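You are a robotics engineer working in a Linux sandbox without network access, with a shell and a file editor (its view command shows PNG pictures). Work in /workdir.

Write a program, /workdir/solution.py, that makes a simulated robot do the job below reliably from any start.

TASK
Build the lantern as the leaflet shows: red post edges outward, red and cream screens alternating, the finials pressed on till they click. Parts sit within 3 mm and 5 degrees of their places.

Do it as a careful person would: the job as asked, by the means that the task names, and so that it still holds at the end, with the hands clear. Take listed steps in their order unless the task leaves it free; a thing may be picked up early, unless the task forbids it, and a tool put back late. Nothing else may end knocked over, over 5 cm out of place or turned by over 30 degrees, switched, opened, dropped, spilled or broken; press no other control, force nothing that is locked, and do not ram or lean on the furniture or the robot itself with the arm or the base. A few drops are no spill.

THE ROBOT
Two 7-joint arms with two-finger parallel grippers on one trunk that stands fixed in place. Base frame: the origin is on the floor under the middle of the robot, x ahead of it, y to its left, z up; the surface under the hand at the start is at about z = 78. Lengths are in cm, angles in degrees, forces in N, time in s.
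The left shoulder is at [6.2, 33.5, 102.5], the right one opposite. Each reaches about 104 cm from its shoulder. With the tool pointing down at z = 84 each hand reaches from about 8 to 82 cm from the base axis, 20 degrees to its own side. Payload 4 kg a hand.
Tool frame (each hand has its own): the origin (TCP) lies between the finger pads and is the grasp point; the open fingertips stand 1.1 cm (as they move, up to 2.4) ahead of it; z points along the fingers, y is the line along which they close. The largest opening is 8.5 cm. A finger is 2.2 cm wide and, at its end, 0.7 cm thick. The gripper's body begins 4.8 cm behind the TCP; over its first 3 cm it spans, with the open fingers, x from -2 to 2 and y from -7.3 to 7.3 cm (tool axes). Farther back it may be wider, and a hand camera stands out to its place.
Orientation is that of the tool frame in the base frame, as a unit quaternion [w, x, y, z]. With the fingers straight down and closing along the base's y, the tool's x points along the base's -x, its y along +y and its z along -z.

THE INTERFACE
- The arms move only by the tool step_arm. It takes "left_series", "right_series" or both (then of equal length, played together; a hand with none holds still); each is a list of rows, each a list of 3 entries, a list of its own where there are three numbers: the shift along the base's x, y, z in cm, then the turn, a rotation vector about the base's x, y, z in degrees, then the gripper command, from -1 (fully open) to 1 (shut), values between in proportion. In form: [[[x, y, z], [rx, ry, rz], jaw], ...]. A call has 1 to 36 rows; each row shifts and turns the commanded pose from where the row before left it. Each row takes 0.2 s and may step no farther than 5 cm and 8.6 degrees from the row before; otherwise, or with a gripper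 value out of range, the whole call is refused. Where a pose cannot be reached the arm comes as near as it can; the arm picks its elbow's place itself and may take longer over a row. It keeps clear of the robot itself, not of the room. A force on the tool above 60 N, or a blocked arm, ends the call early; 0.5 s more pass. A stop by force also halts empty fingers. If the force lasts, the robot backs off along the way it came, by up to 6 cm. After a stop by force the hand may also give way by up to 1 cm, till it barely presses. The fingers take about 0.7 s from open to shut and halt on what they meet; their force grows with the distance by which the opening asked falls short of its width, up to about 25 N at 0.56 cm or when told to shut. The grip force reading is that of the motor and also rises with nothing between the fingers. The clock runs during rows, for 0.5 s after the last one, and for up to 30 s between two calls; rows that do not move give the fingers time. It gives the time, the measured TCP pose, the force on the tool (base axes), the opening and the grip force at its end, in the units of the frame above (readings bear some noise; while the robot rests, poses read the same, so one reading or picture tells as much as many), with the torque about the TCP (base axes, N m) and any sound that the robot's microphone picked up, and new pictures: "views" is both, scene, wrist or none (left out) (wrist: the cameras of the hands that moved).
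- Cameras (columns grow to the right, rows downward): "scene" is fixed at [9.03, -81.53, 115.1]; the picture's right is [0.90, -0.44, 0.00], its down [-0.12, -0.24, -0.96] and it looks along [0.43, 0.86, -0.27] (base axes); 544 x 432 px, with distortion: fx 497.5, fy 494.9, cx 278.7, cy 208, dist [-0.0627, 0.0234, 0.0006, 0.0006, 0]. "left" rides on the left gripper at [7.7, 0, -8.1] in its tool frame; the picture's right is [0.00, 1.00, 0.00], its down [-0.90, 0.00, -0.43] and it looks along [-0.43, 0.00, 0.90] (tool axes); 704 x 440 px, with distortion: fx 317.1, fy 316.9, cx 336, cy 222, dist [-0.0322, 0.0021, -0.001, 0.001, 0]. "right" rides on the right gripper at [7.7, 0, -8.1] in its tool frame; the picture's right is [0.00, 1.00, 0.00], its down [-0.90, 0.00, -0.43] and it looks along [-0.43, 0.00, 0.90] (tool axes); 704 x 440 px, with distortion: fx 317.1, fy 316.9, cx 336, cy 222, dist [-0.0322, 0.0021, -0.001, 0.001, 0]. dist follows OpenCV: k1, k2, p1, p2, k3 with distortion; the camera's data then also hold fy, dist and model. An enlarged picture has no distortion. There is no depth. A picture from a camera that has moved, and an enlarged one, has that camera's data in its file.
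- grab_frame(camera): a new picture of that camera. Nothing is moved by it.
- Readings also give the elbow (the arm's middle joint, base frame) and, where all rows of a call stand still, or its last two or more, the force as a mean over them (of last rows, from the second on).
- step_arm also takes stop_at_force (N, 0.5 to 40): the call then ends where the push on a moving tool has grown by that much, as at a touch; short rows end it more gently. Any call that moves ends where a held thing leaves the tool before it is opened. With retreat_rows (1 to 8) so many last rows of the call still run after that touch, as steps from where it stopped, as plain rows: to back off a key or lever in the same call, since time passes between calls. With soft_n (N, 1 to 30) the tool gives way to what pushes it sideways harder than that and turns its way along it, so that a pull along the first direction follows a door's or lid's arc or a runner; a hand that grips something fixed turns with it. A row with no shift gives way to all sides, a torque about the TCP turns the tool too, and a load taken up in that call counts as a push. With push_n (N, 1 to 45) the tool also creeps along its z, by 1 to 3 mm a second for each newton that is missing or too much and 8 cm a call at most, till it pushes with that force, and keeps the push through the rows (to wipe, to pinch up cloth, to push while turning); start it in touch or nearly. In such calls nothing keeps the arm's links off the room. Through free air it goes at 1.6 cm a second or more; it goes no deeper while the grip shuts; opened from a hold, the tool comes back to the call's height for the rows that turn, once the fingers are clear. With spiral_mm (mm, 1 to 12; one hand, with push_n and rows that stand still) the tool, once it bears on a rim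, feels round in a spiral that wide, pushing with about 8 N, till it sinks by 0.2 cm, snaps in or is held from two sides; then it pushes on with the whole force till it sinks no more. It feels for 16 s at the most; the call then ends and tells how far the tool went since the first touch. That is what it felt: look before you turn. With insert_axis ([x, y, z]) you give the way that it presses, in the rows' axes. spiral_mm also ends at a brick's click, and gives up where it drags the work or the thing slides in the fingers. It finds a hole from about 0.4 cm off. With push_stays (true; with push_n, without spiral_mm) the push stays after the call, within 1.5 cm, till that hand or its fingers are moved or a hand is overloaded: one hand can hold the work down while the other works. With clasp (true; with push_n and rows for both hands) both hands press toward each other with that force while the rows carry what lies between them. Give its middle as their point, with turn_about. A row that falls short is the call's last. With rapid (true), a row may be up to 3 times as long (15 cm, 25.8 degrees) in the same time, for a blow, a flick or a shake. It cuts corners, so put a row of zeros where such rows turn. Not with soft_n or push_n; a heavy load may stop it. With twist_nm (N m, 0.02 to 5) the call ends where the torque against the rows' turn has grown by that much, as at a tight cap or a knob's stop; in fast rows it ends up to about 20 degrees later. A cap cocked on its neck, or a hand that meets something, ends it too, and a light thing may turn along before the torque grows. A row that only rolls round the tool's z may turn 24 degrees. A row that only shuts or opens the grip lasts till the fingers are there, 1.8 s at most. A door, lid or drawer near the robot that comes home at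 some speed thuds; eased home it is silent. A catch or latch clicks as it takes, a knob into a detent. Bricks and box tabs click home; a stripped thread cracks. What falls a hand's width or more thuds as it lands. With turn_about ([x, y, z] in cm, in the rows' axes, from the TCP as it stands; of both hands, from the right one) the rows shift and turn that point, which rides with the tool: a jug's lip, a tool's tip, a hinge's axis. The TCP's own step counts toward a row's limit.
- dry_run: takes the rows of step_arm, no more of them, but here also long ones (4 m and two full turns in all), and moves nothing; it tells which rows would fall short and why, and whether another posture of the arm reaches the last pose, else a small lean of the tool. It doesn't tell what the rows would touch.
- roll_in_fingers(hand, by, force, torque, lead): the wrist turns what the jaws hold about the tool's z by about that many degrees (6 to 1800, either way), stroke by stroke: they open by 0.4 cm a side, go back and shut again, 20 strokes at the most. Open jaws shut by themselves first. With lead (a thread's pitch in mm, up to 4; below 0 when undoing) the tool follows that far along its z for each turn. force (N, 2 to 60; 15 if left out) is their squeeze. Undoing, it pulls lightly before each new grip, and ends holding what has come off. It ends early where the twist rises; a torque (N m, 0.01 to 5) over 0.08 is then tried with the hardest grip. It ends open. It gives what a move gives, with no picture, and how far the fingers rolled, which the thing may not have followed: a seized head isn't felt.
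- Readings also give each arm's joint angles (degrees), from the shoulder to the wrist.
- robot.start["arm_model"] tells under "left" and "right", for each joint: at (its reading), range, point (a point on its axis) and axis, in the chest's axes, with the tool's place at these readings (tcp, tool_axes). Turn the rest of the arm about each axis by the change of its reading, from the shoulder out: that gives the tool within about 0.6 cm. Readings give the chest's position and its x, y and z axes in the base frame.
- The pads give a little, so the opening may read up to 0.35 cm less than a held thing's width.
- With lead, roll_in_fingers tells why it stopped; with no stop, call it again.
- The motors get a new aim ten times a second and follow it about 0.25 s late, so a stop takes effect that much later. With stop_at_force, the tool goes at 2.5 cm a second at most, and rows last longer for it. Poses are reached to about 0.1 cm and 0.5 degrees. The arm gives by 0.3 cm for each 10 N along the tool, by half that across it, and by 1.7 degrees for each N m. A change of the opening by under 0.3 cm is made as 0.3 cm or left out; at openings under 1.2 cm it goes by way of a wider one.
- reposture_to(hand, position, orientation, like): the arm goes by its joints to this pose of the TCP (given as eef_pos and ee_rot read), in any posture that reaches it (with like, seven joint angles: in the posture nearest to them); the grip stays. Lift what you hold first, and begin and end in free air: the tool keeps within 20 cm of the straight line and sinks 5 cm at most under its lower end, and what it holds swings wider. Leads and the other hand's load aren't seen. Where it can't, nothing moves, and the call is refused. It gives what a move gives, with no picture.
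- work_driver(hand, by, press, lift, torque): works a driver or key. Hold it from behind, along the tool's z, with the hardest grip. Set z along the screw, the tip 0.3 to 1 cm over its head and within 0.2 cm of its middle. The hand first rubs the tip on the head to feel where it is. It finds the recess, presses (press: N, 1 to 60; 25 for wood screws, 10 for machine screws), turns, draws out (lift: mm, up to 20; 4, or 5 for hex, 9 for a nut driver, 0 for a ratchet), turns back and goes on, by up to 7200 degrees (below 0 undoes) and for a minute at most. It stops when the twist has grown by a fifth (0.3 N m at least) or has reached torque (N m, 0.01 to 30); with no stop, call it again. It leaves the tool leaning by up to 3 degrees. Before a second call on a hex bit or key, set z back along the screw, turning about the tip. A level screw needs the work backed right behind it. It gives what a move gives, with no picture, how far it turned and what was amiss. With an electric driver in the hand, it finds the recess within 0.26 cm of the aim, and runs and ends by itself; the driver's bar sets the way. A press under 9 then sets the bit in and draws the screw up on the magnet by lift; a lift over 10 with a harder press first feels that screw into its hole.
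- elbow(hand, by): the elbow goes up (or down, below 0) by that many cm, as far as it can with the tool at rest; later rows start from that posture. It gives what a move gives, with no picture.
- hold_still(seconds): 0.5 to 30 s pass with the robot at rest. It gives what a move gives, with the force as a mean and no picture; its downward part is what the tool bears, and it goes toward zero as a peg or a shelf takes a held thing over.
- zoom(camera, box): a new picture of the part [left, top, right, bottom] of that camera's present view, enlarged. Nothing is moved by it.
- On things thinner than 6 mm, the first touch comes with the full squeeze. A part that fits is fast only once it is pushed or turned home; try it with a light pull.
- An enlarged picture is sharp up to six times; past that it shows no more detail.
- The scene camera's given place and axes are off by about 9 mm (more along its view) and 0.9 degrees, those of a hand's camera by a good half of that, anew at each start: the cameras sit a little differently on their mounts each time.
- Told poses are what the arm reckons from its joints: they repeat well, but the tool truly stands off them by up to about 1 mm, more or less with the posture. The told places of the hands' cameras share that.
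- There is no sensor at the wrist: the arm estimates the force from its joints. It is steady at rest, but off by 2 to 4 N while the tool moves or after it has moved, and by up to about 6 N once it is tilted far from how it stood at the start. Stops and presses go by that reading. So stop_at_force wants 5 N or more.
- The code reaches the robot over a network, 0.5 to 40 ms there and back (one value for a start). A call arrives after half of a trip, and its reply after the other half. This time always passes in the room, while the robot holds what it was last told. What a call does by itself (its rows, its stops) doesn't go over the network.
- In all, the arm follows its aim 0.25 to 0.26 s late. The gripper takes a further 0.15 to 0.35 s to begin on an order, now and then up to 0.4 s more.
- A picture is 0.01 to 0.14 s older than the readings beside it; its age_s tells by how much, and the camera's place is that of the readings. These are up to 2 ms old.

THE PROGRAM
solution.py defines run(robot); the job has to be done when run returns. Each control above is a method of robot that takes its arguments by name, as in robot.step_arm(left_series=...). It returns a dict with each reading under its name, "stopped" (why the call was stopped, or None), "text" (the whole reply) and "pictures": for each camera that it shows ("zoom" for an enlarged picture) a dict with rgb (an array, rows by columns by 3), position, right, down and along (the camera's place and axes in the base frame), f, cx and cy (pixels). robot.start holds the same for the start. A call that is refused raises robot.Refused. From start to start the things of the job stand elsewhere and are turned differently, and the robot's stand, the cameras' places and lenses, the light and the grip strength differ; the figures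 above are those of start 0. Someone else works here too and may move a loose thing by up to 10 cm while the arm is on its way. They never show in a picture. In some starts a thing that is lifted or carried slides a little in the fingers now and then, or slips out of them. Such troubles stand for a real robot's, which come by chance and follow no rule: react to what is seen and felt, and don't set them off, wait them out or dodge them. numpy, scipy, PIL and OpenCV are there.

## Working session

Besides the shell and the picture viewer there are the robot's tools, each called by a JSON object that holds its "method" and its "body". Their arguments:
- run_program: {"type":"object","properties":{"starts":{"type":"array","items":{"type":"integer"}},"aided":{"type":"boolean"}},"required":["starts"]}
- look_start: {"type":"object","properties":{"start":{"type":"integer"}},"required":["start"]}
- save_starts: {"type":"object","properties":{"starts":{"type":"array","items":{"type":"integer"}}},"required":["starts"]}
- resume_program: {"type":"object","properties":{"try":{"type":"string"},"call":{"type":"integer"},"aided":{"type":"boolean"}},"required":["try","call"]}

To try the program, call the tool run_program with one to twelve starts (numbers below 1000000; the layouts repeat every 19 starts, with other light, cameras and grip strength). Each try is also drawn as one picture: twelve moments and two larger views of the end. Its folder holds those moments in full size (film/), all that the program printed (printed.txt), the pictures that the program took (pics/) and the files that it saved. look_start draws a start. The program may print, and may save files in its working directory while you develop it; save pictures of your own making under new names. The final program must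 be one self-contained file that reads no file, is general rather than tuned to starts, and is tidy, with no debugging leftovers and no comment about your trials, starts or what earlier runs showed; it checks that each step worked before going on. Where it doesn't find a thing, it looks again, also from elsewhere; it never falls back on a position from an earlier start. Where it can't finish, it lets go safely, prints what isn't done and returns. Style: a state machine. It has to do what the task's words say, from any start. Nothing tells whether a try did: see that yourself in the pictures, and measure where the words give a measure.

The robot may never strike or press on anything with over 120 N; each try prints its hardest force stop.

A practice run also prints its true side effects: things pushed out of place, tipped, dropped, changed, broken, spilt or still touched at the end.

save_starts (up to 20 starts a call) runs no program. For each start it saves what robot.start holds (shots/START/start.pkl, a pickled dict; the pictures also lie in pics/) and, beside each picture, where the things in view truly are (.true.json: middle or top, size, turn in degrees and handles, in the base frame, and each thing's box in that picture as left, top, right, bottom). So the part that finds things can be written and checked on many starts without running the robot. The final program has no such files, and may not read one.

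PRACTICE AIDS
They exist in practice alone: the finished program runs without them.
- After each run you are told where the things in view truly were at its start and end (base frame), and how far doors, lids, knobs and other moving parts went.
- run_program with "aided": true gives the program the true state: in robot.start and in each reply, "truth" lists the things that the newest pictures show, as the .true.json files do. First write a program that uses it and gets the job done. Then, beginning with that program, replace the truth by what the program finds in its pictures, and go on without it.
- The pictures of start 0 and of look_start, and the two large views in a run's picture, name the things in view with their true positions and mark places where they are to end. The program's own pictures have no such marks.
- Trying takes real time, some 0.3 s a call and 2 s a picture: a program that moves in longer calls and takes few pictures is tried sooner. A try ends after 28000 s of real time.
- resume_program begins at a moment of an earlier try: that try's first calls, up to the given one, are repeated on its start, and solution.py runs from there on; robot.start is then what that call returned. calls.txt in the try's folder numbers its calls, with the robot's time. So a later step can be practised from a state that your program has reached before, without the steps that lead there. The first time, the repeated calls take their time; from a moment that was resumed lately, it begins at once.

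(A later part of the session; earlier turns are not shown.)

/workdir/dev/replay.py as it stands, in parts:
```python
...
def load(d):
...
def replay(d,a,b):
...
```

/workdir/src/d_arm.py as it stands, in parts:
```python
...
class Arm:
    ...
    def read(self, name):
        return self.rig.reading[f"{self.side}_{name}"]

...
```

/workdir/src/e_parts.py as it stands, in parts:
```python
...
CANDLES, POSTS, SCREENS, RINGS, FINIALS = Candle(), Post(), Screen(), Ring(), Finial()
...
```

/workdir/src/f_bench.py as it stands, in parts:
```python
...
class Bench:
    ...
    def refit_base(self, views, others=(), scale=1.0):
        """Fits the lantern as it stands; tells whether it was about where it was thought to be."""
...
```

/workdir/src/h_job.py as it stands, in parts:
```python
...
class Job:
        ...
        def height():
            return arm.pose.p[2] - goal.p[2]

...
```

```bash
cd /workdir; cat src/h_job.py
```

```text
# ------------------------------------------------------------------------------- the job

class State(enum.Enum):
    SURVEY = enum.auto()        # find the trays and the base
    CALIBRATE = enum.auto()     # measure the cameras' mounts
    NEXT = enum.auto()          # what the leaflet asks for next
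    CHOOSE = enum.auto()        # which part, and how to take it
    TAKE = enum.auto()
    RELAY = enum.auto()         # lay it down where it can be taken better
    SHIFT = enum.auto()         # draw the base within reach of both arms
    CARRY = enum.auto()
    ALIGN = enum.auto()
    INSERT = enum.auto()
    CHECK = enum.auto()
    PRESS = enum.auto()
    INSPECT = enum.auto()
    RECOVER = enum.auto()
    FINISH = enum.auto()
    DONE = enum.auto()


TOUCH = 8.0             # the force that counts as a touch
MOST_FAILURES = 6       # at one seat
MOST_SETBACKS = 30


class Job:
    """The state machine.  Each state is a method that gives the next state."""

    def __init__(self, robot):
        self.rig = Rig(robot)
        self.arms = {side: Arm(self.rig, side) for side in ("left", "right")}
        self.arm = self.arms["right"]
        self.bench = Bench()
        self.seat = self.part = self.grasp = None
        self.goal = None        # the tool's pose with the held part in its seat
        self.lost_at = None     # where a part was before it went missing
        self.calibrated = False
        self.setbacks = self.relays = self.shifts = self.inspections = 0

    def run(self):
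        state = State.SURVEY
        while state is not State.DONE:
            try:
                state = getattr(self, state.name.lower())()
            except Setback as setback:
                print(f"{state.name.lower()}: {setback}")
                state = State.DONE if state is State.FINISH else State.RECOVER
        self.report()

    def report(self):
        undone = [f"{seat.name} not in place" for seat in self.bench.seats if not seat.filled]
        undone += ["finial not pressed home" for seat in self.bench.steps[-1] if seat.filled and not seat.pressed]
        print("not done: " + ", ".join(undone) if undone else "the lantern is built")

    # moving about

    def obstacles(self, arm=None):
        hands = [Thing(HAND, other.pose) for other in self.arms.values() if other is not (arm or self.arm)]
        unknown = [] if self.bench.fences else [Thing(UNKNOWN, Pose(TABLE_Z * UP))]
        return self.bench.things() + self.bench.fences + hands + unknown

    def park(self, arm):
        if norm(arm.pose.p - arm.rest.p) > 2:
            poses = [arm.rest.spun(yaw) for yaw in range(0, 360, 30)]
            costs = effort(arm, poses) + [arm.pose.angle_to(pose) / 300 for pose in poses]
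            arm.travel(poses[costs.argmin()], self.obstacles(arm))

    def use(self, side):
        """Gives that arm the room."""
        self.park(self.arms["left" if side == "right" else "right"])
        self.arm = self.arms[side]
        return self.arm

    def look_at(self, point, distance=36.0, **choices):
        """A picture of the point from above, or None where the arm can't get there."""
        pose = vantage(self.arm, point, distance, self.obstacles(), **choices)
        if pose is None:
            return None
        self.arm.travel(pose, self.obstacles())
        return self.arm.look()

    def carrier(self):
        return next((arm for arm in self.arms.values() if arm.load), None)

    def in_hand(self):
        return [self.arm.held] if self.arm.load else []

    def search(self, kind):
        """Looks from place to place till all the parts of that kind are known."""
        bench = self.bench
        left, right, base = bench.trays["left"].pose, bench.trays["right"].pose, bench.base.pose
        places = {"left": [left @ [x, y, 1] for x, y in ((-13, -5), (0, -3), (-13, -22), (-12, 12), (4, -20), (3, 13))],
                  "right": [right @ [x, y, 1] for x, y in ((2, 0), (15, 3), (-3, 18), (14, 20))]}
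        tour = [(kind.hand, place) for place in places.pop(kind.hand)] + [(kind.hand, base.p)]
        tour += [(side, place) for side in places for place in places[side]]
        if self.lost_at is not None:
            tour.insert(0, (self.arm.side, np.r_[self.lost_at[:2], TABLE_Z + 1]))
        self.lost_at = None
        for side, place in tour:
            if bench.lacks(kind) > 0 and self.use(side) and self.look_at(place):
                bench.spot(kind, self.arm)

    def locate_base(self, views):
        """Brings the base's pose up to date; if it isn't there, finds it afresh and breaks off."""
        bench = self.bench
        if bench.refit_base(views, self.in_hand()):
            return
        middle = bench.base.pose.p + bench.top() * UP
        for shift in (vec(0, 0, 0), vec(-6, 6, 0), vec(-6, -6, 0)):
            view = self.look_at(middle + shift, 32)
            if view and bench.spot_base(view, self.in_hand()):
                bench.refit_base([view], self.in_hand())
                raise Setback("the base had to be found again")
        raise Setback("the base is not to be seen")

    def verify(self, seat, view):
        """Makes sure that the part is in its seat, from other sides if the view leaves a doubt."""
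        point = self.bench.seated(seat).pose @ [0, 0, seat.kind.height]
        for yaws in (None, range(0, 180, 20), range(180, 360, 20)):
            view = self.look_at(point, 24, yaws=yaws, tilts=(0, -10)) if yaws else view
            if view and self.bench.is_seated(seat, [view]):
                return
        seat.filled, self.lost_at = False, point
        raise Setback(f"the {seat.name} is not in its place")

    # getting to know the bench

    def survey(self):
        bench = self.bench
        for side in ("right", "left"):
            self.arm = arm = self.arms[side]
            if arm.is_wound():
                arm.unwind(self.obstacles())
            for x, y in ((47, 22), (60, 20), (38, 18), (50, 32)):
                view = self.look_at(vec(x, y * arm.sign, TABLE_Z), 44, tilts=(-12, -20))
                if view and (side in bench.trays or bench.spot_tray(side, [view])):
                    if (bench.base or bench.spot_base(view)) or side == "right":
                        break
        if len(bench.trays) < 2 or not bench.base:
            raise Setback("the trays and the base are not all to be seen")
        bench.fence_in()
        return State.CALIBRATE

    def calibrate(self):
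        bench = self.bench
        bench.loose = []
        for side, kind in (("right", SCREENS), ("left", POSTS)):
            arm, tray = self.use(side), bench.trays[side]
            bench.loose += bench.rack(kind)
            point = tray.pose @ [-6 if side == "left" else 3, 0, 2]
            outward = azimuth(point - arm.shoulder) + 180
            yaws = [outward + offset for offset in (-135, -45, 45, 135)]
            if wrap(azimuth(-arm.pose.R[:, 0]) - outward) > 0:
                yaws.reverse()
            views = [self.look_at(point, 35, tilts=(0, -10, -20), yaws=[yaw]) for yaw in yaws]
            bench.calibrate(arm, kind, [view for view in views if view])
        self.calibrated = True
        for kind in (CANDLES, FINIALS):
            if kind is FINIALS:
                bench.spot(kind, self.arm)
            self.search(kind)
        return State.NEXT

    # one part after another

    def next(self):
        bench = self.bench
        self.seat = None
        if not any(seat.filled for seat in bench.seats) and self.relays < 6 and self.choose_misplaced():
            return State.TAKE
        for step in bench.steps:
            empty = [seat for seat in step if not seat.filled]
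            if empty:
                shoulder = self.arms[empty[0].kind.hand].shoulder
                self.seat = max(empty, key=lambda seat: norm(bench.seated(seat).pose.p - shoulder))
                return State.CHOOSE
        self.seat = next((seat for seat in bench.steps[-1] if not seat.pressed), None)
        return State.PRESS if self.seat else State.INSPECT

    def choose_misplaced(self):
        """Picks a finial that lies in the base's way or that the lantern would shut in."""
        bench, arm = self.bench, self.arms["left"]
        place = base_place(bench, self.arms)
        way = np.array([pose.p for pose in leg(bench.base.pose, place)])
        for part in bench.parts(FINIALS):
            nearest = norm((way - part.middle)[:, :2]).min()
            blocks = len(way) > 1 and nearest < 12.5
            if blocks or nearest < 18 and not best_take(arm, [part], bench.finished(place))[1]:
                _, self.part, self.grasp = best_take(arm, [part], self.obstacles(arm))
                if self.part:
                    self.use("left")
                    return True
        return False

    def choose(self):
        bench, seat = self.bench, self.seat
        parts = bench.parts(seat.kind, seat.colour)
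        if not parts or self.lost_at is not None:
            self.search(seat.kind)
            parts = bench.parts(seat.kind, seat.colour)
        goal = base_place(bench, self.arms) @ seat.pose if seat.kind is CANDLES else bench.seated(seat).pose
        for side in sorted(self.arms, key=lambda side: side != seat.kind.hand):
            arm = self.arms[side]
            obstacles = [thing for thing in self.obstacles(arm) if thing.shape is not HAND]
            _, self.part, self.grasp = best_take(arm, parts, obstacles, goal)
            if self.part:
                self.use(side)
                return State.TAKE
        bench.loose = [part for part in bench.loose if part not in parts]
        raise Setback(f"no {seat.name} can be taken" if parts else f"no {seat.name} is to be seen")

    def take(self):
        arm, bench, grasp, kind = self.arm, self.bench, self.grasp, KIND_OF[self.part.shape]
        planned = self.part.pose @ grasp.tool
        arm.travel(arm.within_reach(planned.backed(STAND_OFF)), self.obstacles(), grasp.gap)
        point, size = kind.focus(self.part)
        views = [arm.look()] + ([arm.zoom(point, size)] if size else [])
        part = bench.confirm(self.part, views, arm.wood)
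        if part is None:
            self.lost_at = point
            raise Setback(f"the {kind.name} is not where it was")
        others = [thing for thing in self.obstacles() if thing is not part]
        if taking_cost(arm, part, grasp, others) >= BARRED:
            raise Setback(f"the {kind.name} lies otherwise than it seemed")
        pick = part.pose @ grasp.tool
        gate = arm.within_reach(pick.backed(kind.gate))
        arm.move(arm.within_reach(pick.backed(STAND_OFF)), gate)
        short = arm.feel(pick, TOUCH)
        width = arm.set_gap(0) if short < 0.5 else 0
        if abs(width - grasp.width) > 0.3 + 0.03 * grasp.width:
            arm.set_gap(grasp.gap)
            arm.move(gate)
            raise Setback(f"the fingers did not get the {kind.name}")
        bench.loose.remove(part)
        self.part, nominal, lies = part, grasp.tool.inv(), arm.pose.inv() @ part.pose
        arm.width, arm.load = width, part.at(Pose([lies.p[0], nominal.p[1], lies.p[2]], nominal.R))
        if arm.feel(arm.within_reach(arm.pose.raised(kind.lift)), 25, careful=(0.6, 0)) > 0.5:
            arm.let_go(grasp.gap)
            raise Setback(f"the {kind.name} does not come away")
        return self.onward()

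    def onward(self):
        """Where the part in the hand goes."""
        if self.seat is None or not self.grasp.direct:
            return State.RELAY
        far = norm(base_place(self.bench, self.arms).p - self.bench.base.pose.p) > 0.1
        return State.SHIFT if self.seat.kind is CANDLES and far and self.shifts < 4 else State.CARRY

    def relay(self):
        self.relays += 1
        self.lay_down()
        return State.NEXT

    def lay_down(self):
        """Lays a round part on a free place, or any other where it was taken."""
        arm, bench, part = self.use(self.carrier().side), self.bench, self.part
        kind = KIND_OF[part.shape]
        if isinstance(kind, RoundKind):
            later = [thing for thing in bench.things() if thing.shape is not BASE]
            later += bench.finished(base_place(bench, self.arms))
            part = lay_place(arm, self.grasp, part.lying, bench, self.obstacles(), later) or part
        goal = part.pose @ arm.load.pose.inv()
        arm.travel(arm.within_reach(goal.raised(kind.lift)), self.obstacles())
        arm.feel(goal.raised(-0.1), TOUCH)
        bench.loose.append(part)
        arm.let_go(self.grasp.gap)
        arm.move(arm.within_reach(arm.pose.backed(STAND_OFF)))

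    def shift(self):
        """Draws the base along by the shut fingers in its well."""
        self.shifts += 1
        bench = self.bench
        arm = self.use("left" if self.arms["right"].load else "right")
        arm.travel(self.fingers_on(bench.base.pose.p + STAND_OFF * UP), self.obstacles(), 0)
        self.locate_base([arm.look()])
        well, place = bench.base.pose.p, base_place(bench, self.arms).p
        inside, way = Pose(well + (fingertip(0) - 1.1) * UP, arm.pose.R), unit(place - well)
        arm.move(inside.raised(2.2))
        if arm.feel(inside, TOUCH) < 0.3:
            arm.feel(inside.shifted(place - well + 0.8 * way), 30, careful=(1.2, 1.0))
            arm.move(arm.pose.shifted(-0.8 * way))
            bench.base = bench.base.at(bench.base.pose.shifted((arm.pose.p - well) * [1, 1, 0]))
        arm.move(arm.pose.raised(STAND_OFF + 3))
        bench.spot_base(arm.look())
        self.locate_base([arm.latest])
        return self.onward()

    def fingers_on(self, point):
        """An easy pose with the shut fingers straight down and their tips at the point."""
        arm = self.arm
        poses = [arm.within_reach(Pose(point + fingertip(0) * UP, tool_axes(yaw))) for yaw in range(0, 360, 15)]
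        costs = effort(arm, poses) + crowding(clearance(hand_balls(0), poses, self.obstacles()), 0.3, 1.0)
        return poses[np.argmin(costs + [arm.pose.angle_to(pose) / 150 for pose in poses])]

    def carry(self):
        arm = self.use(self.carrier().side)
        seat, obstacles = self.seat, self.obstacles()
        seated = self.bench.seated(seat).pose
        poses, costs = placings(arm, seat.kind, seated, arm.load.pose, self.grasp.gap, obstacles)
        costs += [arm.pose.angle_to(pose) / 400 for pose in poses]
        self.goal = poses[costs.argmin()]
        hover = self.goal.raised(seat.kind.hover)
        if seat.kind is FINIALS:
            pin = seated @ patch([0, 0], 0.35, seat.kind.entry)
            beside = [hover.shifted(distance * heading(yaw)) for distance in (0, 1, 2.5, 4) for yaw in range(0, 360, 45)]
            hover = max(beside, key=lambda pose: arm.sees(pose, pin, []))
        arm.travel(arm.within_reach(hover), obstacles)
        return State.ALIGN

    def align(self):
        """Sees how the part sits in the fingers and where its seat is."""
        arm, bench, seat, kind = self.arm, self.bench, self.seat, self.seat.kind
        views = [arm.look()]
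        if kind.close_up:
            views.append(arm.zoom((arm.held.pose.p + bench.seated(seat).pose @ [0, 0, kind.entry]) / 2, kind.close_up))
        before = arm.load.pose
        arm.see_load(views, bench.things())
        self.locate_base(views)
        if before.angle_to(arm.load.pose) > 8 or norm(before.p - arm.load.pose.p) > 1.2:
            raise Setback(f"the {seat.name} has slid in the fingers")
        seated = bench.pinned(seat, views, self.in_hand()) if kind is FINIALS else bench.seated(seat).pose
        self.goal = kind.nearest_turn(seated, arm.held.pose) @ arm.load.pose.inv()
        return State.INSERT

    def insert(self):
        arm, seat, kind, goal = self.arm, self.seat, self.seat.kind, self.goal
        clicks = self.rig.clicks

        def height():
            return arm.pose.p[2] - goal.p[2]

        def lower(force):
            end = Pose([*arm.pose.p[:2], goal.p[2] + kind.release], goal.R)
            arm.feel(end, force, careful=(1.6, 1.0))
            return height() < max(kind.release, 0) + 0.15

        arm.move(arm.within_reach(goal.raised(kind.hover)), goal.raised(kind.entry + 0.6))
        home = lower(TOUCH)
        if not home and height() > kind.entry - 0.6:
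            arm.spiral()
        if not (home or lower(2 * TOUCH)):
            arm.feel(Pose([*arm.pose.p[:2], goal.p[2] + kind.entry + 0.8], arm.pose.R), 30)
            raise Setback(f"the {seat.name} does not go in")
        seat.filled, seat.pressed = True, self.rig.clicks > clicks
        arm.let_go(self.grasp.gap)
        arm.move(arm.within_reach(arm.pose.backed(STAND_OFF)))
        return State.CHECK

    def check(self):
        self.verify(self.seat, self.arm.look())
        return State.NEXT

    def press(self):
        """Presses a finial down with the shut fingers till it clicks."""
        bench, seat = self.bench, self.seat

        def top():
            return bench.seated(seat).pose @ [0, 0, FINIAL_HEIGHT]

        arm = self.use("left" if norm((top() - self.arms["left"].shoulder)[:2]) < 65 else "right")
        above = self.fingers_on(top() + 5 * UP)
        arm.travel(above, self.obstacles(), 0)
        self.locate_base([arm.look()])
        self.verify(seat, arm.latest)
        arm.travel(above, self.obstacles())
        home = arm.within_reach(Pose(top() + fingertip(0) * UP, swing(arm.pose.axis, -UP) @ arm.pose.R))
        arm.move(home.raised(1.0))
        clicks = self.rig.clicks
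        for force in (22, 36):
            if self.rig.clicks == clicks:
                arm.feel(home.raised(-1.5), force, careful=(0, 3))
        seat.pressed = self.rig.clicks > clicks
        arm.move(arm.within_reach(home.raised(2.5)))
        if not seat.pressed:
            raise Setback("the finial did not click")
        return State.NEXT

    def inspect(self):
        """Looks the lantern over from three sides."""
        bench, arm = self.bench, self.use("left")
        point = bench.base.pose.p + 9 * UP
        outward = azimuth(point - arm.shoulder) + 180
        views = [self.look_at(point, 34, tilts=(10, 0, -10), yaws=[outward + offset]) for offset in (-120, 0, 120)]
        views = [view for view in views if view]
        self.locate_base(views)
        for seat in bench.seats:
            seat.filled = bench.is_seated(seat, views)
        self.inspections += 1
        missing = [seat for seat in bench.seats if not seat.filled]
        return State.NEXT if missing and self.inspections < 3 and missing[0].kind is FINIALS else State.FINISH

    # trouble

    def recover(self):
        self.setbacks += 1
        if self.seat:
            self.seat.failures += 1
        if self.setbacks > MOST_SETBACKS or (self.seat.failures if self.seat else 0) > MOST_FAILURES:
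            return State.FINISH
        if not self.calibrated:
            return State.SURVEY if self.setbacks < 4 else State.FINISH
        for arm in self.arms.values():
            if arm.dropped_at is not None:
                self.lost_at, arm.dropped_at = arm.dropped_at, None
        return self.onward() if self.carrier() else State.NEXT

    def finish(self):
        """Lets go safely and takes the hands away."""
        if self.carrier():
            self.lay_down()
        for arm in (self.arm, *self.arms.values()):
            self.park(arm)
        return State.DONE


def run(robot):
    Job(robot).run()
```

```bash
cd /workdir; cat src/z_debug.py dev/build.py dev/replay.py dev/vl.py; ls runs | tail; ls runs/010_start0 runs/010_start0/pics | head -60
```

```text
# ---- dev only ----
import pickle as _pk, time as _tm, io as _io, base64 as _b64, traceback as _tb
np.set_printoptions(precision=2, suppress=True, linewidth=200)
class _D: n=0; clock=0; log=None; rec=None; truth=[]; hook=None; fits=[]; t0=_tm.time(); stop=None; resume=None; job=None
def _log(*a):
    if _D.log is None: _D.log=open('log.txt','w')
    _D.log.write(' '.join(str(x) for x in a)+'\n'); _D.log.flush()
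_SHAPES={k:v for k,v in list(globals().items()) if isinstance(v,(Shape,Kind))}
_NAME={id(v):k for k,v in _SHAPES.items()}
def _nm(t): return _NAME.get(id(t.shape),'lantern')
def _ps(p): return '%s az%.0f ln%.1f'%(p.p, azimuth(p.axis) if p.lean>45 else p.yaw, p.lean)
class _P(_pk.Pickler):
    def persistent_id(s,o):
        if isinstance(o,(Shape,Kind)) and id(o) in _NAME: return _NAME[id(o)]
        if isinstance(o,Rig): return 'rig'
        if isinstance(o,View): return 'none'
        if isinstance(o,type) and globals().get(o.__name__) is o: return 'c:'+o.__name__
class _U(_pk.Unpickler):
    def persistent_load(s,k): return s.rig if k=='rig' else None if k=='none' else globals()[k[2:]] if k[:2]=='c:' else _SHAPES[k]
_call=Rig.call
def _rcall(self,name,**a):
    _D.n+=1
    try: r=_call(self,name,**a)
    except Setback as e:
        _log('  #%d'%_D.n,name,'REFUSED',e)
        if _D.rec: _pk.dump((name,a,str(e)),_D.rec); _D.rec.flush()
        raise
    if _D.rec:
        c=dict(r); c['pictures']={k:{a:b for a,b in v.items() if a!='rgb'} for k,v in (r.get('pictures') or {}).items()}
        _pk.dump((name,a,c),_D.rec); _D.rec.flush()
    if r.get('truth'): _D.truth=r['truth']
    if 'clock' in r:
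        _D.clock=r['clock']; h=a.get('hand') or ('left' if 'left_series' in a else 'right')
        ex=[l for l in r['text'].split('\n') if l and not l.startswith(('left_','right_','chest','clock','truth')) and 'joints allow' not in l]
        _log('  #%d t%.0f'%(_D.n,_D.clock),name[:4],h[0],len(a.get(h+'_series',[])),{k:v for k,v in a.items() if 'series' not in k and k in('stop_at_force','push_n','soft_n','spiral_mm')} or '',r[h+'_eef_pos'],'F',r[h+'_wrist_force'],'o',r[h+'_opening'],str(ex)[:260] if ex else '')
    elif name=='dry_run':
        if 'every row' not in r['text']: _log('  #%d dry'%_D.n,r['text'][:300])
    else: _log('  #%d'%_D.n,name)
    return r
Rig.call=_rcall
_best=best_fit
def best_fit(fits,keep=3):
    t,s=_best(fits,keep); _D.fits.append(round(s,2))
    if _D.hook: _D.hook(t,s,fits[0].views,fits[0].others)
    return t,s
def _err(t):
    key={'CANDLE':'candle','FINIAL':'finial','POST':'post','SCREEN':'screen','RING':'ring','BASE':'base'}.get(_nm(t))
    T=_D.truth.get('things',[]) if isinstance(_D.truth,dict) else _D.truth
    c=[a for a in T if key and key in a['name']]
    if not c: return ''
    m={'POST':t.pose@[-.13,0,6.25],'FINIAL':t.pose@[0,0,1.235]}.get(_nm(t),t.middle)
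    a=min(c,key=lambda a:norm(np.array(a['centre'])-m))
    return 'ERR%s tyaw%s ttilt%s'%(m-a['centre'],a.get('yaw'),a.get('tilt'))
def _wrap(cls,name,show):
    f=getattr(cls,name)
    def g(self,*a,**k):
        _D.fits=[]; r=f(self,*a,**k); _log('     ',name,_D.fits[-8:],show(self,r,a)); return r
    setattr(cls,name,g)
def _th(t): return 'None' if t is None else '%s %s %s'%(_nm(t),_ps(t.pose),_err(t))
_wrap(Bench,'identify',lambda s,r,a:_th(r))
_wrap(Bench,'confirm',lambda s,r,a:_th(r)+(' moved %s'%(r.pose.p-a[0].pose.p) if r else ''))
_wrap(Bench,'refit_base',lambda s,r,a:(r,_th(s.base)))
_wrap(Bench,'spot_base',lambda s,r,a:(r,s.base and _th(s.base)))
_wrap(Bench,'spot_tray',lambda s,r,a:(r,a[0] in s.trays and _th(s.trays[a[0]])))
_wrap(Bench,'spot_ring',lambda s,r,a:[_th(t) for t in s.parts(RINGS)])
_wrap(Bench,'spot_racked',lambda s,r,a:[(t.colour,round(t.pose.yaw)) for t in s.loose if t.shape is a[0].shape])
_wrap(Bench,'calibrate',lambda s,r,a:('mount',a[0].mount@a[0].lens-a[0].lens,rotvec_of(a[0].mount.R),'wood',a[0].wood))
_wrap(Bench,'pinned',lambda s,r,a:r.p-s.seated(a[0]).pose.p)
_wrap(Bench,'is_seated',lambda s,r,a:(a[0].name,r))
_wrap(Arm,'see_load',lambda s,r,a:(_th(s.held),'slid',s.load.pose@(_D.job.grasp.tool@[0,0,fingertip(s.width)-1])-[0,0,fingertip(s.width)-1],rotvec_of(s.load.pose.R@_D.job.grasp.tool.R)))
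def _state(st):
    name=st.name.lower(); f=getattr(Job,name)
    def g(self):
        if _D.stop and _D.stop(self,st): _D.stop=None; _log('STOP'); return State.DONE
        extra=''
        if st is State.TAKE: extra='%s tool %s fingers %s cost %.1f direct %s'%(_th(self.part),(self.part.pose@self.grasp.tool).p,(self.part.pose@self.grasp.tool).axis,self.grasp.cost,self.grasp.direct)
        _log('== %s #%d t%.0f real%.0f'%(st.name,_D.n,_D.clock,_tm.time()-_D.t0),self.seat and '%s@%.0f'%(self.seat.name,self.seat.pose.yaw) or '',extra)
        if _D.rec and st in (State.NEXT,State.CARRY,State.PRESS,State.RECOVER):
            b=_io.BytesIO(); _P(b).dump((st.name,self.__dict__)); _pk.dump(('state',_D.n,b.getvalue()),_D.rec)
        try: return f(self)
        except Setback as e: _log('!! SETBACK',e); raise
        except Exception: _log(_tb.format_exc()); raise
    setattr(Job,name,g)
for _s in State:
    if _s is not State.DONE: _state(_s)
def _restore(job,blob):
    u=_U(_io.BytesIO(blob)); u.rig=job.rig; name,d=u.load(); job.__dict__.update(d); return State[name]
def run(robot):
    _D.rec=open('rec.pkl','wb'); c=dict(robot.start); c['pictures']={k:{a:b for a,b in v.items() if a!='rgb'} for k,v in (c.get('pictures') or {}).items()}; _pk.dump(c,_D.rec)
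    if _D.resume:
        job=Job.__new__(Job); job.rig=Rig(robot); _D.n,reading,blob=_pk.loads(_b64.b64decode(_D.resume)); _pk.dump(('resume',_D.n,(reading,blob)),_D.rec)
        if 'left_eef_pos' not in job.rig.reading: job.rig.reading=reading
        st=_restore(job,blob); first=Job.survey
        def once(self): Job.survey=first; return st
        Job.survey=once
    else: job=Job(robot)
    _D.job=job; job.run()
"""build.py [final] | [stop=EXPR] [resume=RUN:CALL]"""
import sys,glob,pickle,base64
src=''.join(open(f).read() for f in sorted(glob.glob('/workdir/src/[a-y]_*.py')))
if 'final' not in sys.argv:
    src+=open('/workdir/src/z_debug.py').read()
    for a in sys.argv[1:]:
        if a.startswith('stop='): src+='_D.stop=lambda j,st: %s\n'%a[5:]
        if a.startswith('resume='):
            d,n=a[7:].split(':'); f=open('/workdir/runs/%s/rec.pkl'%d,'rb'); reading=pickle.load(f); best=None
            while True:
                try: r=pickle.load(f)
                except EOFError: break
                if r[0]=='state':
                    if r[1]<=int(n) and (best is None or r[1]>best[0]): best=(r[1],reading,r[2])
                elif isinstance(r[2],dict) and 'clock' in r[2]: reading=r[2]
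            print('resume at call',best[0]); src+='_D.resume=%r\n'%base64.b64encode(pickle.dumps(best))
compile(src,'solution.py','exec'); open('/workdir/solution.py','w').write(src); print(src.count('\n'),'lines')
"""replay.py RUN FROM TO [k] : replays a recorded run offline from the last saved state before call FROM; draws all fits made between calls FROM..TO"""
import sys,glob,pickle,os,numpy as np
from PIL import Image
exec(open('/workdir/dev/vl.py').read())
exec(compile(open('/workdir/src/z_debug.py').read(),'z_debug','exec'))
def load(d):
    f=open('/workdir/runs/%s/rec.pkl'%d,'rb'); start=pickle.load(f); calls={}; states=[]; n=0
    while True:
        try: r=pickle.load(f)
        except Exception: break
        if r[0]=='state': states.append(r[1:])
        elif r[0]=='resume': n=r[1]; calls[n]=('x',{},r[2][0]); states.append((n,r[2][1]))
        else: n+=1; calls[n]=r
    return start,calls,states
class End(BaseException): pass
class Fake:
    class Refused(Exception): pass
    def __init__(s,d,start,calls,last): s.d,s.start,s.calls,s.last=d,start,calls,last
    def __getattr__(s,name):
        def f(**a):
            n=_D.n
            if n>s.last or n not in s.calls: raise End
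            nm,_,r=s.calls[n]
            if nm!=name: print('DIVERGED at',n,name,'vs',nm); raise End
            if isinstance(r,str): raise s.Refused(r)
            r=dict(r); r['pictures']={k:dict(v,rgb=np.array(Image.open('/workdir/runs/%s/pics/%03d_%s.png'%(s.d,n,k)).convert('RGB'))) for k,v in r['pictures'].items()}
            return r
        return f
def job_at(d,n,last=1e9):
    start,calls,states=load(d); robot=Fake(d,start,calls,last); ok=[s for s in states if s[0]<=n]
    if not ok: _D.n=0; job=Job(robot); st=State.SURVEY
    else:
        _D.n,blob=ok[-1]; job=Job.__new__(Job); job.rig=Rig(robot)
        job.rig.reading=[calls[k][2] for k in sorted(calls) if k<=_D.n and isinstance(calls[k][2],dict) and 'clock' in calls[k][2]][-1]; st=_restore(job,blob)
    _D.job=job; return job,st
def replay(d,a,b):
    job,st=job_at(d,a,b); out=[]
    _D.hook=lambda t,s,views,others: out.append((_D.n,t,s,views,others)) if _D.n>=a else None
    first=Job.survey
    if st is not State.SURVEY:
        def once(self): Job.survey=first; return st
        Job.survey=once
    try: job.run()
    except End: pass
    return job,out
_D.log=open('/tmp/replay.txt','w')
if __name__=='__main__' and len(sys.argv)>3 and sys.argv[0].endswith('replay.py'):
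    job,out=replay(sys.argv[1],int(sys.argv[2]),int(sys.argv[3])); ims=[];labels=[]
    pick=eval(sys.argv[4]) if len(sys.argv)>4 else None
    for i,(n,t,s,views,others) in enumerate(out):
        print(i,n,_nm(t),round(s,2),_ps(t.pose))
        if pick is None or i in pick:
            for v in views[-2:]: ims.append(draw(v,[t],others)); labels.append('%d #%d %s %.2f'%(i,n,_nm(t),s))
    sheet(ims[:8],2,labels=labels)
# offline helpers
import sys,glob,pickle,json,re,numpy as np
from PIL import Image,ImageDraw
for f in sorted(glob.glob('/workdir/src/[a-y]_*.py')): exec(compile(open(f).read(),f,'exec'))
np.set_printoptions(precision=3,suppress=True,linewidth=170)
def qpose(r,h):
    q=r[h+'_ee_rot']; return Pose(r[h+'_eef_pos'],Rotation.from_quat([q[1],q[2],q[3],q[0]]).as_matrix())
def lv(d,n,h=None,mount=None):
    p=pickle.load(open('/workdir/runs/%s/%s.pkl'%(d,n),'rb')); r=p['r']
    if h is None: h=min(('left','right'),key=lambda k:norm(np.array(r[k+'_eef_pos'])-p['position']))
    v=View(p,qpose(r,h),r[h+'_opening'],vec(7.7,0,-8.1),mount or Pose()); v.r=r; return v
def draw(v,things,others=(),k=1,crop=None,gamma=.7):
    im=(255*(v.rgb/255)**gamma).astype('uint8'); im=cv2.resize(im,None,fx=k,fy=k,interpolation=cv2.INTER_CUBIC)
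    for t in things:
        tr=Trace(t,v,[o for o in others if o is not t],0)
        if len(tr.points):
            off,trust=tr.nearest(max(1,.04*tr.scale))
            for p,o,w in zip(tr.pixels,off,trust):
                good=abs(o)<1.3*max(1,.04*tr.scale) and w>.4
                cv2.circle(im,tuple(np.rint(((p+.5)*k-.5)*16).astype(int).tolist()),14,(0,255,255) if good else (255,0,255),-1,cv2.LINE_AA,4)
    if crop is not None:
        c,w,h=crop; u=(v.project(np.array(c))*k).astype(int); x0=int(np.clip(u[0]-w//2,0,max(0,im.shape[1]-w))); y0=int(np.clip(u[1]-h//2,0,max(0,im.shape[0]-h))); im=im[y0:y0+h,x0:x0+w]
    return im
def sheet(ims,cols=2,out='/tmp/a.png',labels=None):
    h=max(i.shape[0] for i in ims); w=max(i.shape[1] for i in ims)
    M=np.zeros((h*((len(ims)+cols-1)//cols),w*cols,3),'uint8')
    for i,im in enumerate(ims):
        im=np.ascontiguousarray(im)
        if labels: cv2.putText(im,str(labels[i]),(3,14),0,.45,(0,255,0),1,cv2.LINE_AA)
        M[(i//cols)*h:(i//cols)*h+im.shape[0],(i%cols)*w:(i%cols)*w+im.shape[1]]=im
    Image.fromarray(M).save(out)
def truth(s):
    txt=open('/workdir/truth_all.txt').read().split('START ')[s%19+1]; out=[]
    for l in txt.split('\n')[1:]:
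        m=re.match(r'\s*(.*?) (\[.*?\]) (\[.*?\]) (\S+) (\S+)',l)
        if m: out.append((m[1],np.array(eval(m[2])),float(m[4]),float(m[5])))
    return out
STARTS=[0,1,2,3,4,5,6,7,9,10,11,13]
def edge_resid(thing,views,others=()):
    """mean outward (right of edge direction seen from local +z) residual per straight edge, cm"""
    out={}
    E=np.array(thing.shape.edges)
    for tr in traces_of(thing,views,others,.3):
        off,w=tr.nearest(max(1.2,.1*tr.scale)); loc=thing.pose.inv()@tr.points
        for p,o,ww,rate in zip(loc,off,w,tr.rates):
            if ww<.5: continue
            d=E[:,1]-E[:,0]; t=np.clip(((p-E[:,0])*d).sum(1)/(d*d).sum(1),0,1); dist=norm(E[:,0]+t[:,None]*d-p); k=dist.argmin()
            if dist[k]>1e-3: continue
            n=unit(np.cross(d[k],UP))
            if norm(n)<.5: n=vec(0,1,0)
            g=rate@(thing.pose.R@n)
            if abs(g)>.4*tr.scale: out.setdefault(k,[]).append(o/g)
    return out
008_start2
008_start3
008_start4
008_start5
008_start6
008_start7
008_start9
009_start0
010_start0
010_start1
runs/010_start0:
calls.txt
film
film.png
log.txt
pics
printed.txt
rec.pkl
solution.py

runs/010_start0/pics:
000_left.json
000_left.png
000_right.json
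000_right.png
000_scene.json
000_scene.png
003_right.json
003_right.png
006_left.json
006_left.png
012_right.json
012_right.png
016_right.json
016_right.png
019_right.json
019_right.png
023_right.json
023_right.png
029_left.json
029_left.png
033_left.json
033_left.png
036_left.json
036_left.png
040_left.json
040_left.png
044_left.json
044_left.png
045_zoom.json
045_zoom.png
046_zoom.json
046_zoom.png
047_zoom.json
047_zoom.png
048_zoom.json
048_zoom.png
049_zoom.json
049_zoom.png
050_zoom.json
050_zoom.png
051_zoom.json
051_zoom.png
055_left.json
055_left.png
056_zoom.json
056_zoom.png
065_left.json
065_left.png
066_zoom.json
```

```bash
cd /workdir; ls runs/010_start0/pics | tail -n +60 | tr '\n' ' '; echo; sed -n 60,90p runs/010_start0/calls.txt | cut -c1-160; sed -n '/== CHOOSE/,$p' runs/010_start0/log.txt | cut -c1-220 | head -90
```

```text
087_zoom.png 095_left.json 095_left.png 096_zoom.json 096_zoom.png 104_left.json 104_left.png 105_zoom.json 105_zoom.png 114_left.json 114_left.png 115_zoom.json 115_zoom.png 123_left.json 123_left.png 124_zoom.json 124_zoom.png 132_left.json 132_left.png 133_zoom.json 133_zoom.png 141_left.json 141_left.png 142_zoom.json 142_zoom.png 
60 82.0 s step_arm
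61 82.0 s grab_frame
62 82.2 s dry_run
63 86.4 s step_arm
64 86.4 s grab_frame
65 86.4 s zoom
66 88.0 s step_arm
67 91.4 s step_arm
68 92.8 s step_arm
69 94.7 s step_arm
70 94.7 s dry_run
71 98.2 s step_arm
72 98.2 s grab_frame
73 98.2 s zoom
74 99.9 s step_arm
75 103.2 s step_arm
76 104.3 s step_arm
77 106.5 s step_arm
78 106.5 s dry_run
79 107.4 s step_arm
80 107.4 s grab_frame
81 107.4 s zoom
82 109.0 s step_arm
83 112.2 s step_arm
84 113.5 s step_arm
85 115.6 s step_arm
86 115.6 s dry_run
87 116.5 s step_arm
88 116.5 s grab_frame
89 116.5 s zoom
90 118.2 s step_arm
== CHOOSE #44 t49 real73 candle@0 
== TAKE #44 t49 real73 candle@0 CANDLE [40.67 12.16 79.9 ] az-106 ln91.0 ERR[ 0.09 -0.15 -0.17] tyaw-16.0 ttilt90 tool [39.51  7.97 80.82] fingers [ 0.14  0.5  -0.86] cost 0.2 direct True
  #46 t59 step l 30  [38.52, 4.5, 86.83] F [-2.2, 0.5, 1.0] o 5.45 
  #47 grab_frame
  #48 zoom
      confirm [0.71] CANDLE [40.6  12.14 80.14] az-106 ln89.1 ERR[-0.   -0.16  0.21] tyaw-16.0 ttilt90 moved [-0.07 -0.02  0.24]
  #49 t60 step l 4  [38.66, 5.16, 86.47] F [-1.7, -0.3, 1.1] o 5.45 
  #50 t64 step l 11 {'stop_at_force': 8.0} [39.52, 8.0, 81.22] F [-1.8, -0.7, -0.2] o 5.45 
  #51 t66 step l 1  [39.52, 7.99, 81.25] F [-1.9, -0.6, -0.3] o 3.91 
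  #52 t68 step l 6 {'stop_at_force': 25} [39.58, 8.0, 84.29] F [-2.6, -0.8, -0.9] o 3.91 
== CARRY #52 t68 real86 candle@0 
  #54 t74 step l 30  [43.8, -3.45, 86.45] F [-0.7, 0.0, 0.9] o 3.91 
== ALIGN #54 t74 real92 candle@0 
  #55 grab_frame
  #56 zoom
      see_load [0.88, 0.88] ('CANDLE [44.54 -2.67 81.91] az-137 ln0.3 ERR[-0.14 -0.08 -0.04] tyaw106.0 ttilt1', 'slid', array([-0.15, -0.04,  0.17]), array([-0.  , -0.24, -0.03]))
      refit_base [0.92] (True, 'BASE [44.49 -3.05 80.7 ] az14 ln0.0 ERR[-0.11 -0.15  0.05] tyaw13.0 ttilt0')
== INSERT #56 t74 real95 candle@0 
  #57 t76 step l 4  [43.78, -3.76, 85.84] F [-1.9, -0.6, 0.9] o 3.91 
  #58 t79 step l 13 {'stop_at_force': 8.0} [43.71, -3.79, 83.68] F [-2.0, -0.2, 5.8] o 3.91 
  #59 t81 step l 1  [43.69, -3.8, 83.67] F [-1.0, -0.6, 0.6] o 5.45 
  #60 t82 step l 4  [39.27, -7.92, 86.77] F [-2.4, -0.7, 0.9] o 5.45 
== CHECK #60 t82 real101 candle@0 
  #61 grab_frame
      is_seated [0.91] ('candle', np.True_)
== NEXT #61 t82 real102 candle@0 
== CHOOSE #61 t82 real102 post@-60 
== TAKE #61 t82 real102 post@-60 POST [48.   18.04 80.51] az-90 ln0.2 ERR[0.01 0.09 0.06] tyaw-90.0 ttilt0 tool [48.01 18.2  91.33] fingers [-0. -0. -1.] cost 0.0 direct True
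  #63 t86 step l 18  [48.06, 18.16, 98.35] F [-0.4, 1.0, 0.3] o 3.36 
  #64 grab_frame
  #65 zoom
      confirm [0.81, 0.58] POST [47.92 18.03 80.53] az-90 ln0.1 ERR[-0.09  0.06  0.07] tyaw-90.0 ttilt0 moved [-0.08 -0.01  0.01]
  #66 t88 step l 4  [47.86, 18.14, 97.32] F [-0.6, 1.6, 1.0] o 3.36 
  #67 t91 step l 10 {'stop_at_force': 8.0} [47.87, 18.12, 91.29] F [-0.2, 1.0, 0.4] o 3.36 
  #68 t93 step l 1  [47.87, 18.12, 91.4] F [-0.1, 0.6, 0.6] o 1.73 
  #69 t95 step l 5 {'stop_at_force': 25} [47.88, 18.11, 94.01] F [0.1, 0.8, -0.8] o 1.73 
== CARRY #69 t95 real114 post@-60 
  #71 t98 step l 15  [49.87, -8.7, 94.09] F [-0.8, 0.3, 0.1] o 1.73 
== ALIGN #71 t98 real118 post@-60 
  #72 grab_frame
  #73 zoom
      see_load [0.83, 0.81] ('POST [49.97 -8.65 83.25] az-46 ln0.4 ERR[-0.12  0.    0.1 ] tyaw-47.0 ttilt0', 'slid', array([ 0.06, -0.05,  0.02]), array([ 0.2 ,  0.13, -0.21]))
      refit_base [0.6] (True, 'BASE [44.44 -2.95 80.7 ] az14 ln0.0 ERR[-0.16 -0.05  0.05] tyaw13.0 ttilt0')
== INSERT #73 t98 real120 post@-60 
  #74 t100 step l 4  [49.86, -8.72, 93.7] F [-1.0, 0.3, -0.1] o 1.73 
  #75 t103 step l 13 {'stop_at_force': 8.0} [49.85, -8.68, 91.73] F [-0.4, 1.4, 0.0] o 1.73 ["stopped in row 13 (left hand): the force on the tool changed by as much as was asked; the commanded pose now lies on the row's
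  #76 t104 step l 3 {'stop_at_force': 16.0} [49.93, -8.76, 91.7] F [-2.1, 3.1, 8.9] o 1.73 
  #77 t106 step l 7 {'stop_at_force': 30} [49.88, -8.69, 93.26] F [0.0, 0.7, -1.5] o 1.73 
!! SETBACK the post does not go in
== RECOVER #77 t106 real130 post@-60 
== CARRY #77 t106 real130 post@-60 
  #79 t107 step l 2  [49.86, -8.81, 94.19] F [-0.9, 0.4, -0.3] o 1.73 
== ALIGN #79 t107 real131 post@-60 
  #80 grab_frame
  #81 zoom
      see_load [0.82, 0.82] ('POST [50.12 -8.77 83.38] az-46 ln0.8 ERR[-0.05 -0.01  0.13] tyaw-47.0 ttilt1', 'slid', array([ 0.09, -0.03, -0.01]), array([-0.03,  0.49, -0.23]))
      refit_base [0.6] (True, 'BASE [44.47 -2.98 80.7 ] az14 ln0.0 ERR[-0.13 -0.08  0.05] tyaw13.0 ttilt0')
== INSERT #81 t107 real133 post@-60 
  #82 t109 step l 4  [49.88, -8.72, 93.54] F [-0.5, 0.9, -0.6] o 1.73 
  #83 t112 step l 13 {'stop_at_force': 8.0} [49.9, -8.72, 91.72] F [-0.1, 1.0, 0.2] o 1.73 ["stopped in row 13 (left hand): the force on the tool changed by as much as was asked; the commanded pose now lies on the row's 
  #84 t114 step l 4 {'stop_at_force': 16.0} [49.86, -8.73, 91.71] F [-1.4, 2.2, 8.5] o 1.73 
  #85 t116 step l 7 {'stop_at_force': 30} [49.83, -8.7, 93.19] F [-1.1, 0.3, -1.3] o 1.73 
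!! SETBACK the post does not go in
== RECOVER #85 t116 real142 post@-60 
== CARRY #85 t116 real142 post@-60 
  #87 t116 step l 2  [49.93, -8.73, 94.09] F [0.1, 1.1, -1.6] o 1.73 
== ALIGN #87 t116 real143 post@-60 
  #88 grab_frame
  #89 zoom
      see_load [0.81, 0.82] ('POST [50.07 -8.61 83.33] az-46 ln0.7 ERR[-0.02  0.02  0.18] tyaw-47.0 ttilt1', 'slid', array([ 0.12, -0.04, -0.05]), array([ 0.12,  0.7 , -0.28]))
      refit_base [0.67] (True, 'BASE [44.49 -2.96 80.7 ] az14 ln0.0 ERR[-0.11 -0.06  0.05] tyaw13.0 ttilt0')
== INSERT #89 t116 real145 post@-60 
  #90 t118 step l 4  [49.87, -8.79, 93.56] F [0.2, 0.8, -0.9] o 1.73 
  #91 t121 step l 13 {'stop_at_force': 8.0} [49.9, -8.8, 91.71] F [0.2, 1.7, 0.3] o 1.73 ["stopped in row 13 (left hand): the force on the tool changed by as much as was asked; the commanded pose now lies on the row's li
  #92 t123 step l 4 {'stop_at_force': 16.0} [49.87, -8.87, 91.73] F [-0.7, 2.9, 8.6] o 1.73 
  #93 t125 step l 7 {'stop_at_force': 30} [49.82, -8.79, 93.1] F [0.0, 1.7, -1.1] o 1.73 
!! SETBACK the post does not go in
== RECOVER #93 t125 real156 post@-60 
== CARRY #93 t125 real156 post@-60 
  #95 t126 step l 2  [49.93, -8.7, 94.05] F [-0.7, 1.4, -0.4] o 1.73 
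== ALIGN #95 t126 real158 post@-60 
  #96 grab_frame
  #97 zoom
      see_load [0.82, 0.83] ('POST [50.12 -8.68 83.35] az-46 ln0.3 ERR[0.   0.02 0.2 ] tyaw-47.0 ttilt0', 'slid', array([ 0.14, -0.05, -0.12]), array([-0.14,  1.21, -0.25]))
      refit_base [0.64] (True, 'BASE [44.46 -2.94 80.7 ] az14 ln0.0 ERR[-0.14 -0.04  0.05] tyaw13.0 ttilt0')
== INSERT #97 t126 real160 post@-60 
  #98 t127 step l 4  [49.81, -8.79, 93.48] F [0.2, 1.3, -0.3] o 1.73 
  #99 t130 step l 13 {'stop_at_force': 8.0} [49.85, -8.8, 91.72] F [-1.4, 1.1, 1.3] o 1.73 ["stopped in row 13 (left hand): the force on the tool changed by as much as was asked; the commanded pose now lies on the row's 
  #100 t132 step l 4 {'stop_at_force': 16.0} [49.86, -8.78, 91.71] F [-1.7, 2.3, 10.7] o 1.73 
  #101 t134 step l 7 {'stop_at_force': 30} [49.81, -8.75, 93.05] F [-0.8, 0.6, -0.4] o 1.73 
```

```bash
cd /workdir; df -h . /tmp | cat; du -sh runs shots; python3 - <<'E'
import re
s=open('src/z_debug.py').read()
s=s.replace("""c=dict(r); c['pictures']={k:{a:b for a,b in v.items() if a!='rgb'} for k,v in (r.get('pictures') or {}).items()}
        _pk.dump((name,a,c)""","""c=dict(r); c['pictures']={k:dict(v,rgb=cv2.imencode('.png',np.uint8(v['rgb']))[1].tobytes()) for k,v in (r.get('pictures') or {}).items()}
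        _pk.dump((name,a,c)""")
open('src/z_debug.py','w').write(s)
s=open('dev/replay.py').read()
s=s.replace("""np.array(Image.open('/workdir/runs/%s/pics/%03d_%s.png'%(s.d,n,k)).convert('RGB'))""","cv2.imdecode(np.frombuffer(v['rgb'],'uint8'),1)")
open('dev/replay.py','w').write(s)
E
grep -n "stopped in row" runs/010_start0/log.txt | head -2; python3 - <<'E'
import pickle
f=open('/workdir/runs/010_start0/rec.pkl','rb'); pickle.load(f); n=0
while True:
    r=pickle.load(f)
    if r[0]=='state': continue
    n+=1
    if n in (58,75,76): print(n,[l for l in r[2]['text'].split('\n') if not l.startswith(('right_','chest','truth'))])
    if n>77: break
E
```

```text
Filesystem      Size  Used Avail Use% Mounted on
/dev/vda        252G  2.1G   80G   3% /
/dev/vda        252G  2.1G   80G   3% /
547M	runs
69M	shots
98:  #75 t103 step l 13 {'stop_at_force': 8.0} [49.85, -8.68, 91.73] F [-0.4, 1.4, 0.0] o 1.73 ["stopped in row 13 (left hand): the force on the tool changed by as much as was asked; the commanded pose now lies on the row's line, as far along as the tool got"]
112:  #83 t112 step l 13 {'stop_at_force': 8.0} [49.9, -8.72, 91.72] F [-0.1, 1.0, 0.2] o 1.73 ["stopped in row 13 (left hand): the force on the tool changed by as much as was asked; the commanded pose now lies on the row's line, as far along as the tool got"]
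58 ['clock: 79.0', 'left_eef_pos: [43.71, -3.79, 83.68]', 'left_ee_rot: [-0.184, 0.802, 0.318, 0.47]', 'left_wrist_force: [-2.0, -0.2, 5.8]', 'left_wrist_torque: [-0.25, -0.35, 0.09]', 'left_opening: 3.91', 'left_gripper_force: 24.7', 'left_joint angles: [85.0, 63.8, 25.4, 76.9, 34.0, 72.1, -130.7]', 'left_elbow: [9.9, -4.7, 120.82]', "left joints allow a turn about the tool's z of: [320.0, -90.0]"]
75 ['clock: 103.2', 'left_eef_pos: [49.85, -8.68, 91.73]', 'left_ee_rot: [0.005, 0.928, 0.373, 0.0]', 'left_wrist_force: [-0.4, 1.4, 0.0]', 'left_wrist_torque: [-0.24, 0.19, 0.16]', 'left_opening: 1.73', 'left_gripper_force: 24.6', 'left_joint angles: [39.2, 46.3, -9.1, 60.9, 6.7, 72.7, -91.3]', 'left_elbow: [29.91, 14.17, 131.6]', "left joints allow a turn about the tool's z of: [290.0, -100.0]", "stopped in row 13 (left hand): the force on the tool changed by as much as was asked; the commanded pose now lies on the row's line, as far along as the tool got"]
76 ['clock: 104.3', 'left_eef_pos: [49.93, -8.76, 91.7]', 'left_ee_rot: [0.002, 0.929, 0.37, -0.002]', 'left_wrist_force: [-2.1, 3.1, 8.9]', 'left_wrist_torque: [-0.04, 0.3, 0.15]', 'left_opening: 1.73', 'left_gripper_force: 25.1', 'left_joint angles: [39.2, 46.9, -9.1, 59.7, 6.6, 73.8, -90.7]', 'left_elbow: [30.09, 14.1, 131.31]', "left joints allow a turn about the tool's z of: [290.0, -110.0]"]
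```

```bash
cd /workdir; python3 - <<'E'
s=open('src/h_job.py').read()
s=s.replace("return height() < max(kind.release, 0) + 0.15","return height() < max(kind.release + 0.15, 0.35)")
s=s.replace("""        self.calibrated = True
        for kind in (CANDLES, FINIALS):""","""            bench.refit_base([view for view in views if view], scale=3)
        self.calibrated = True
        for kind in (CANDLES, FINIALS):""")
open('src/h_job.py','w').write(s)
E
python3 dev/build.py
```

```text
2242 lines
```

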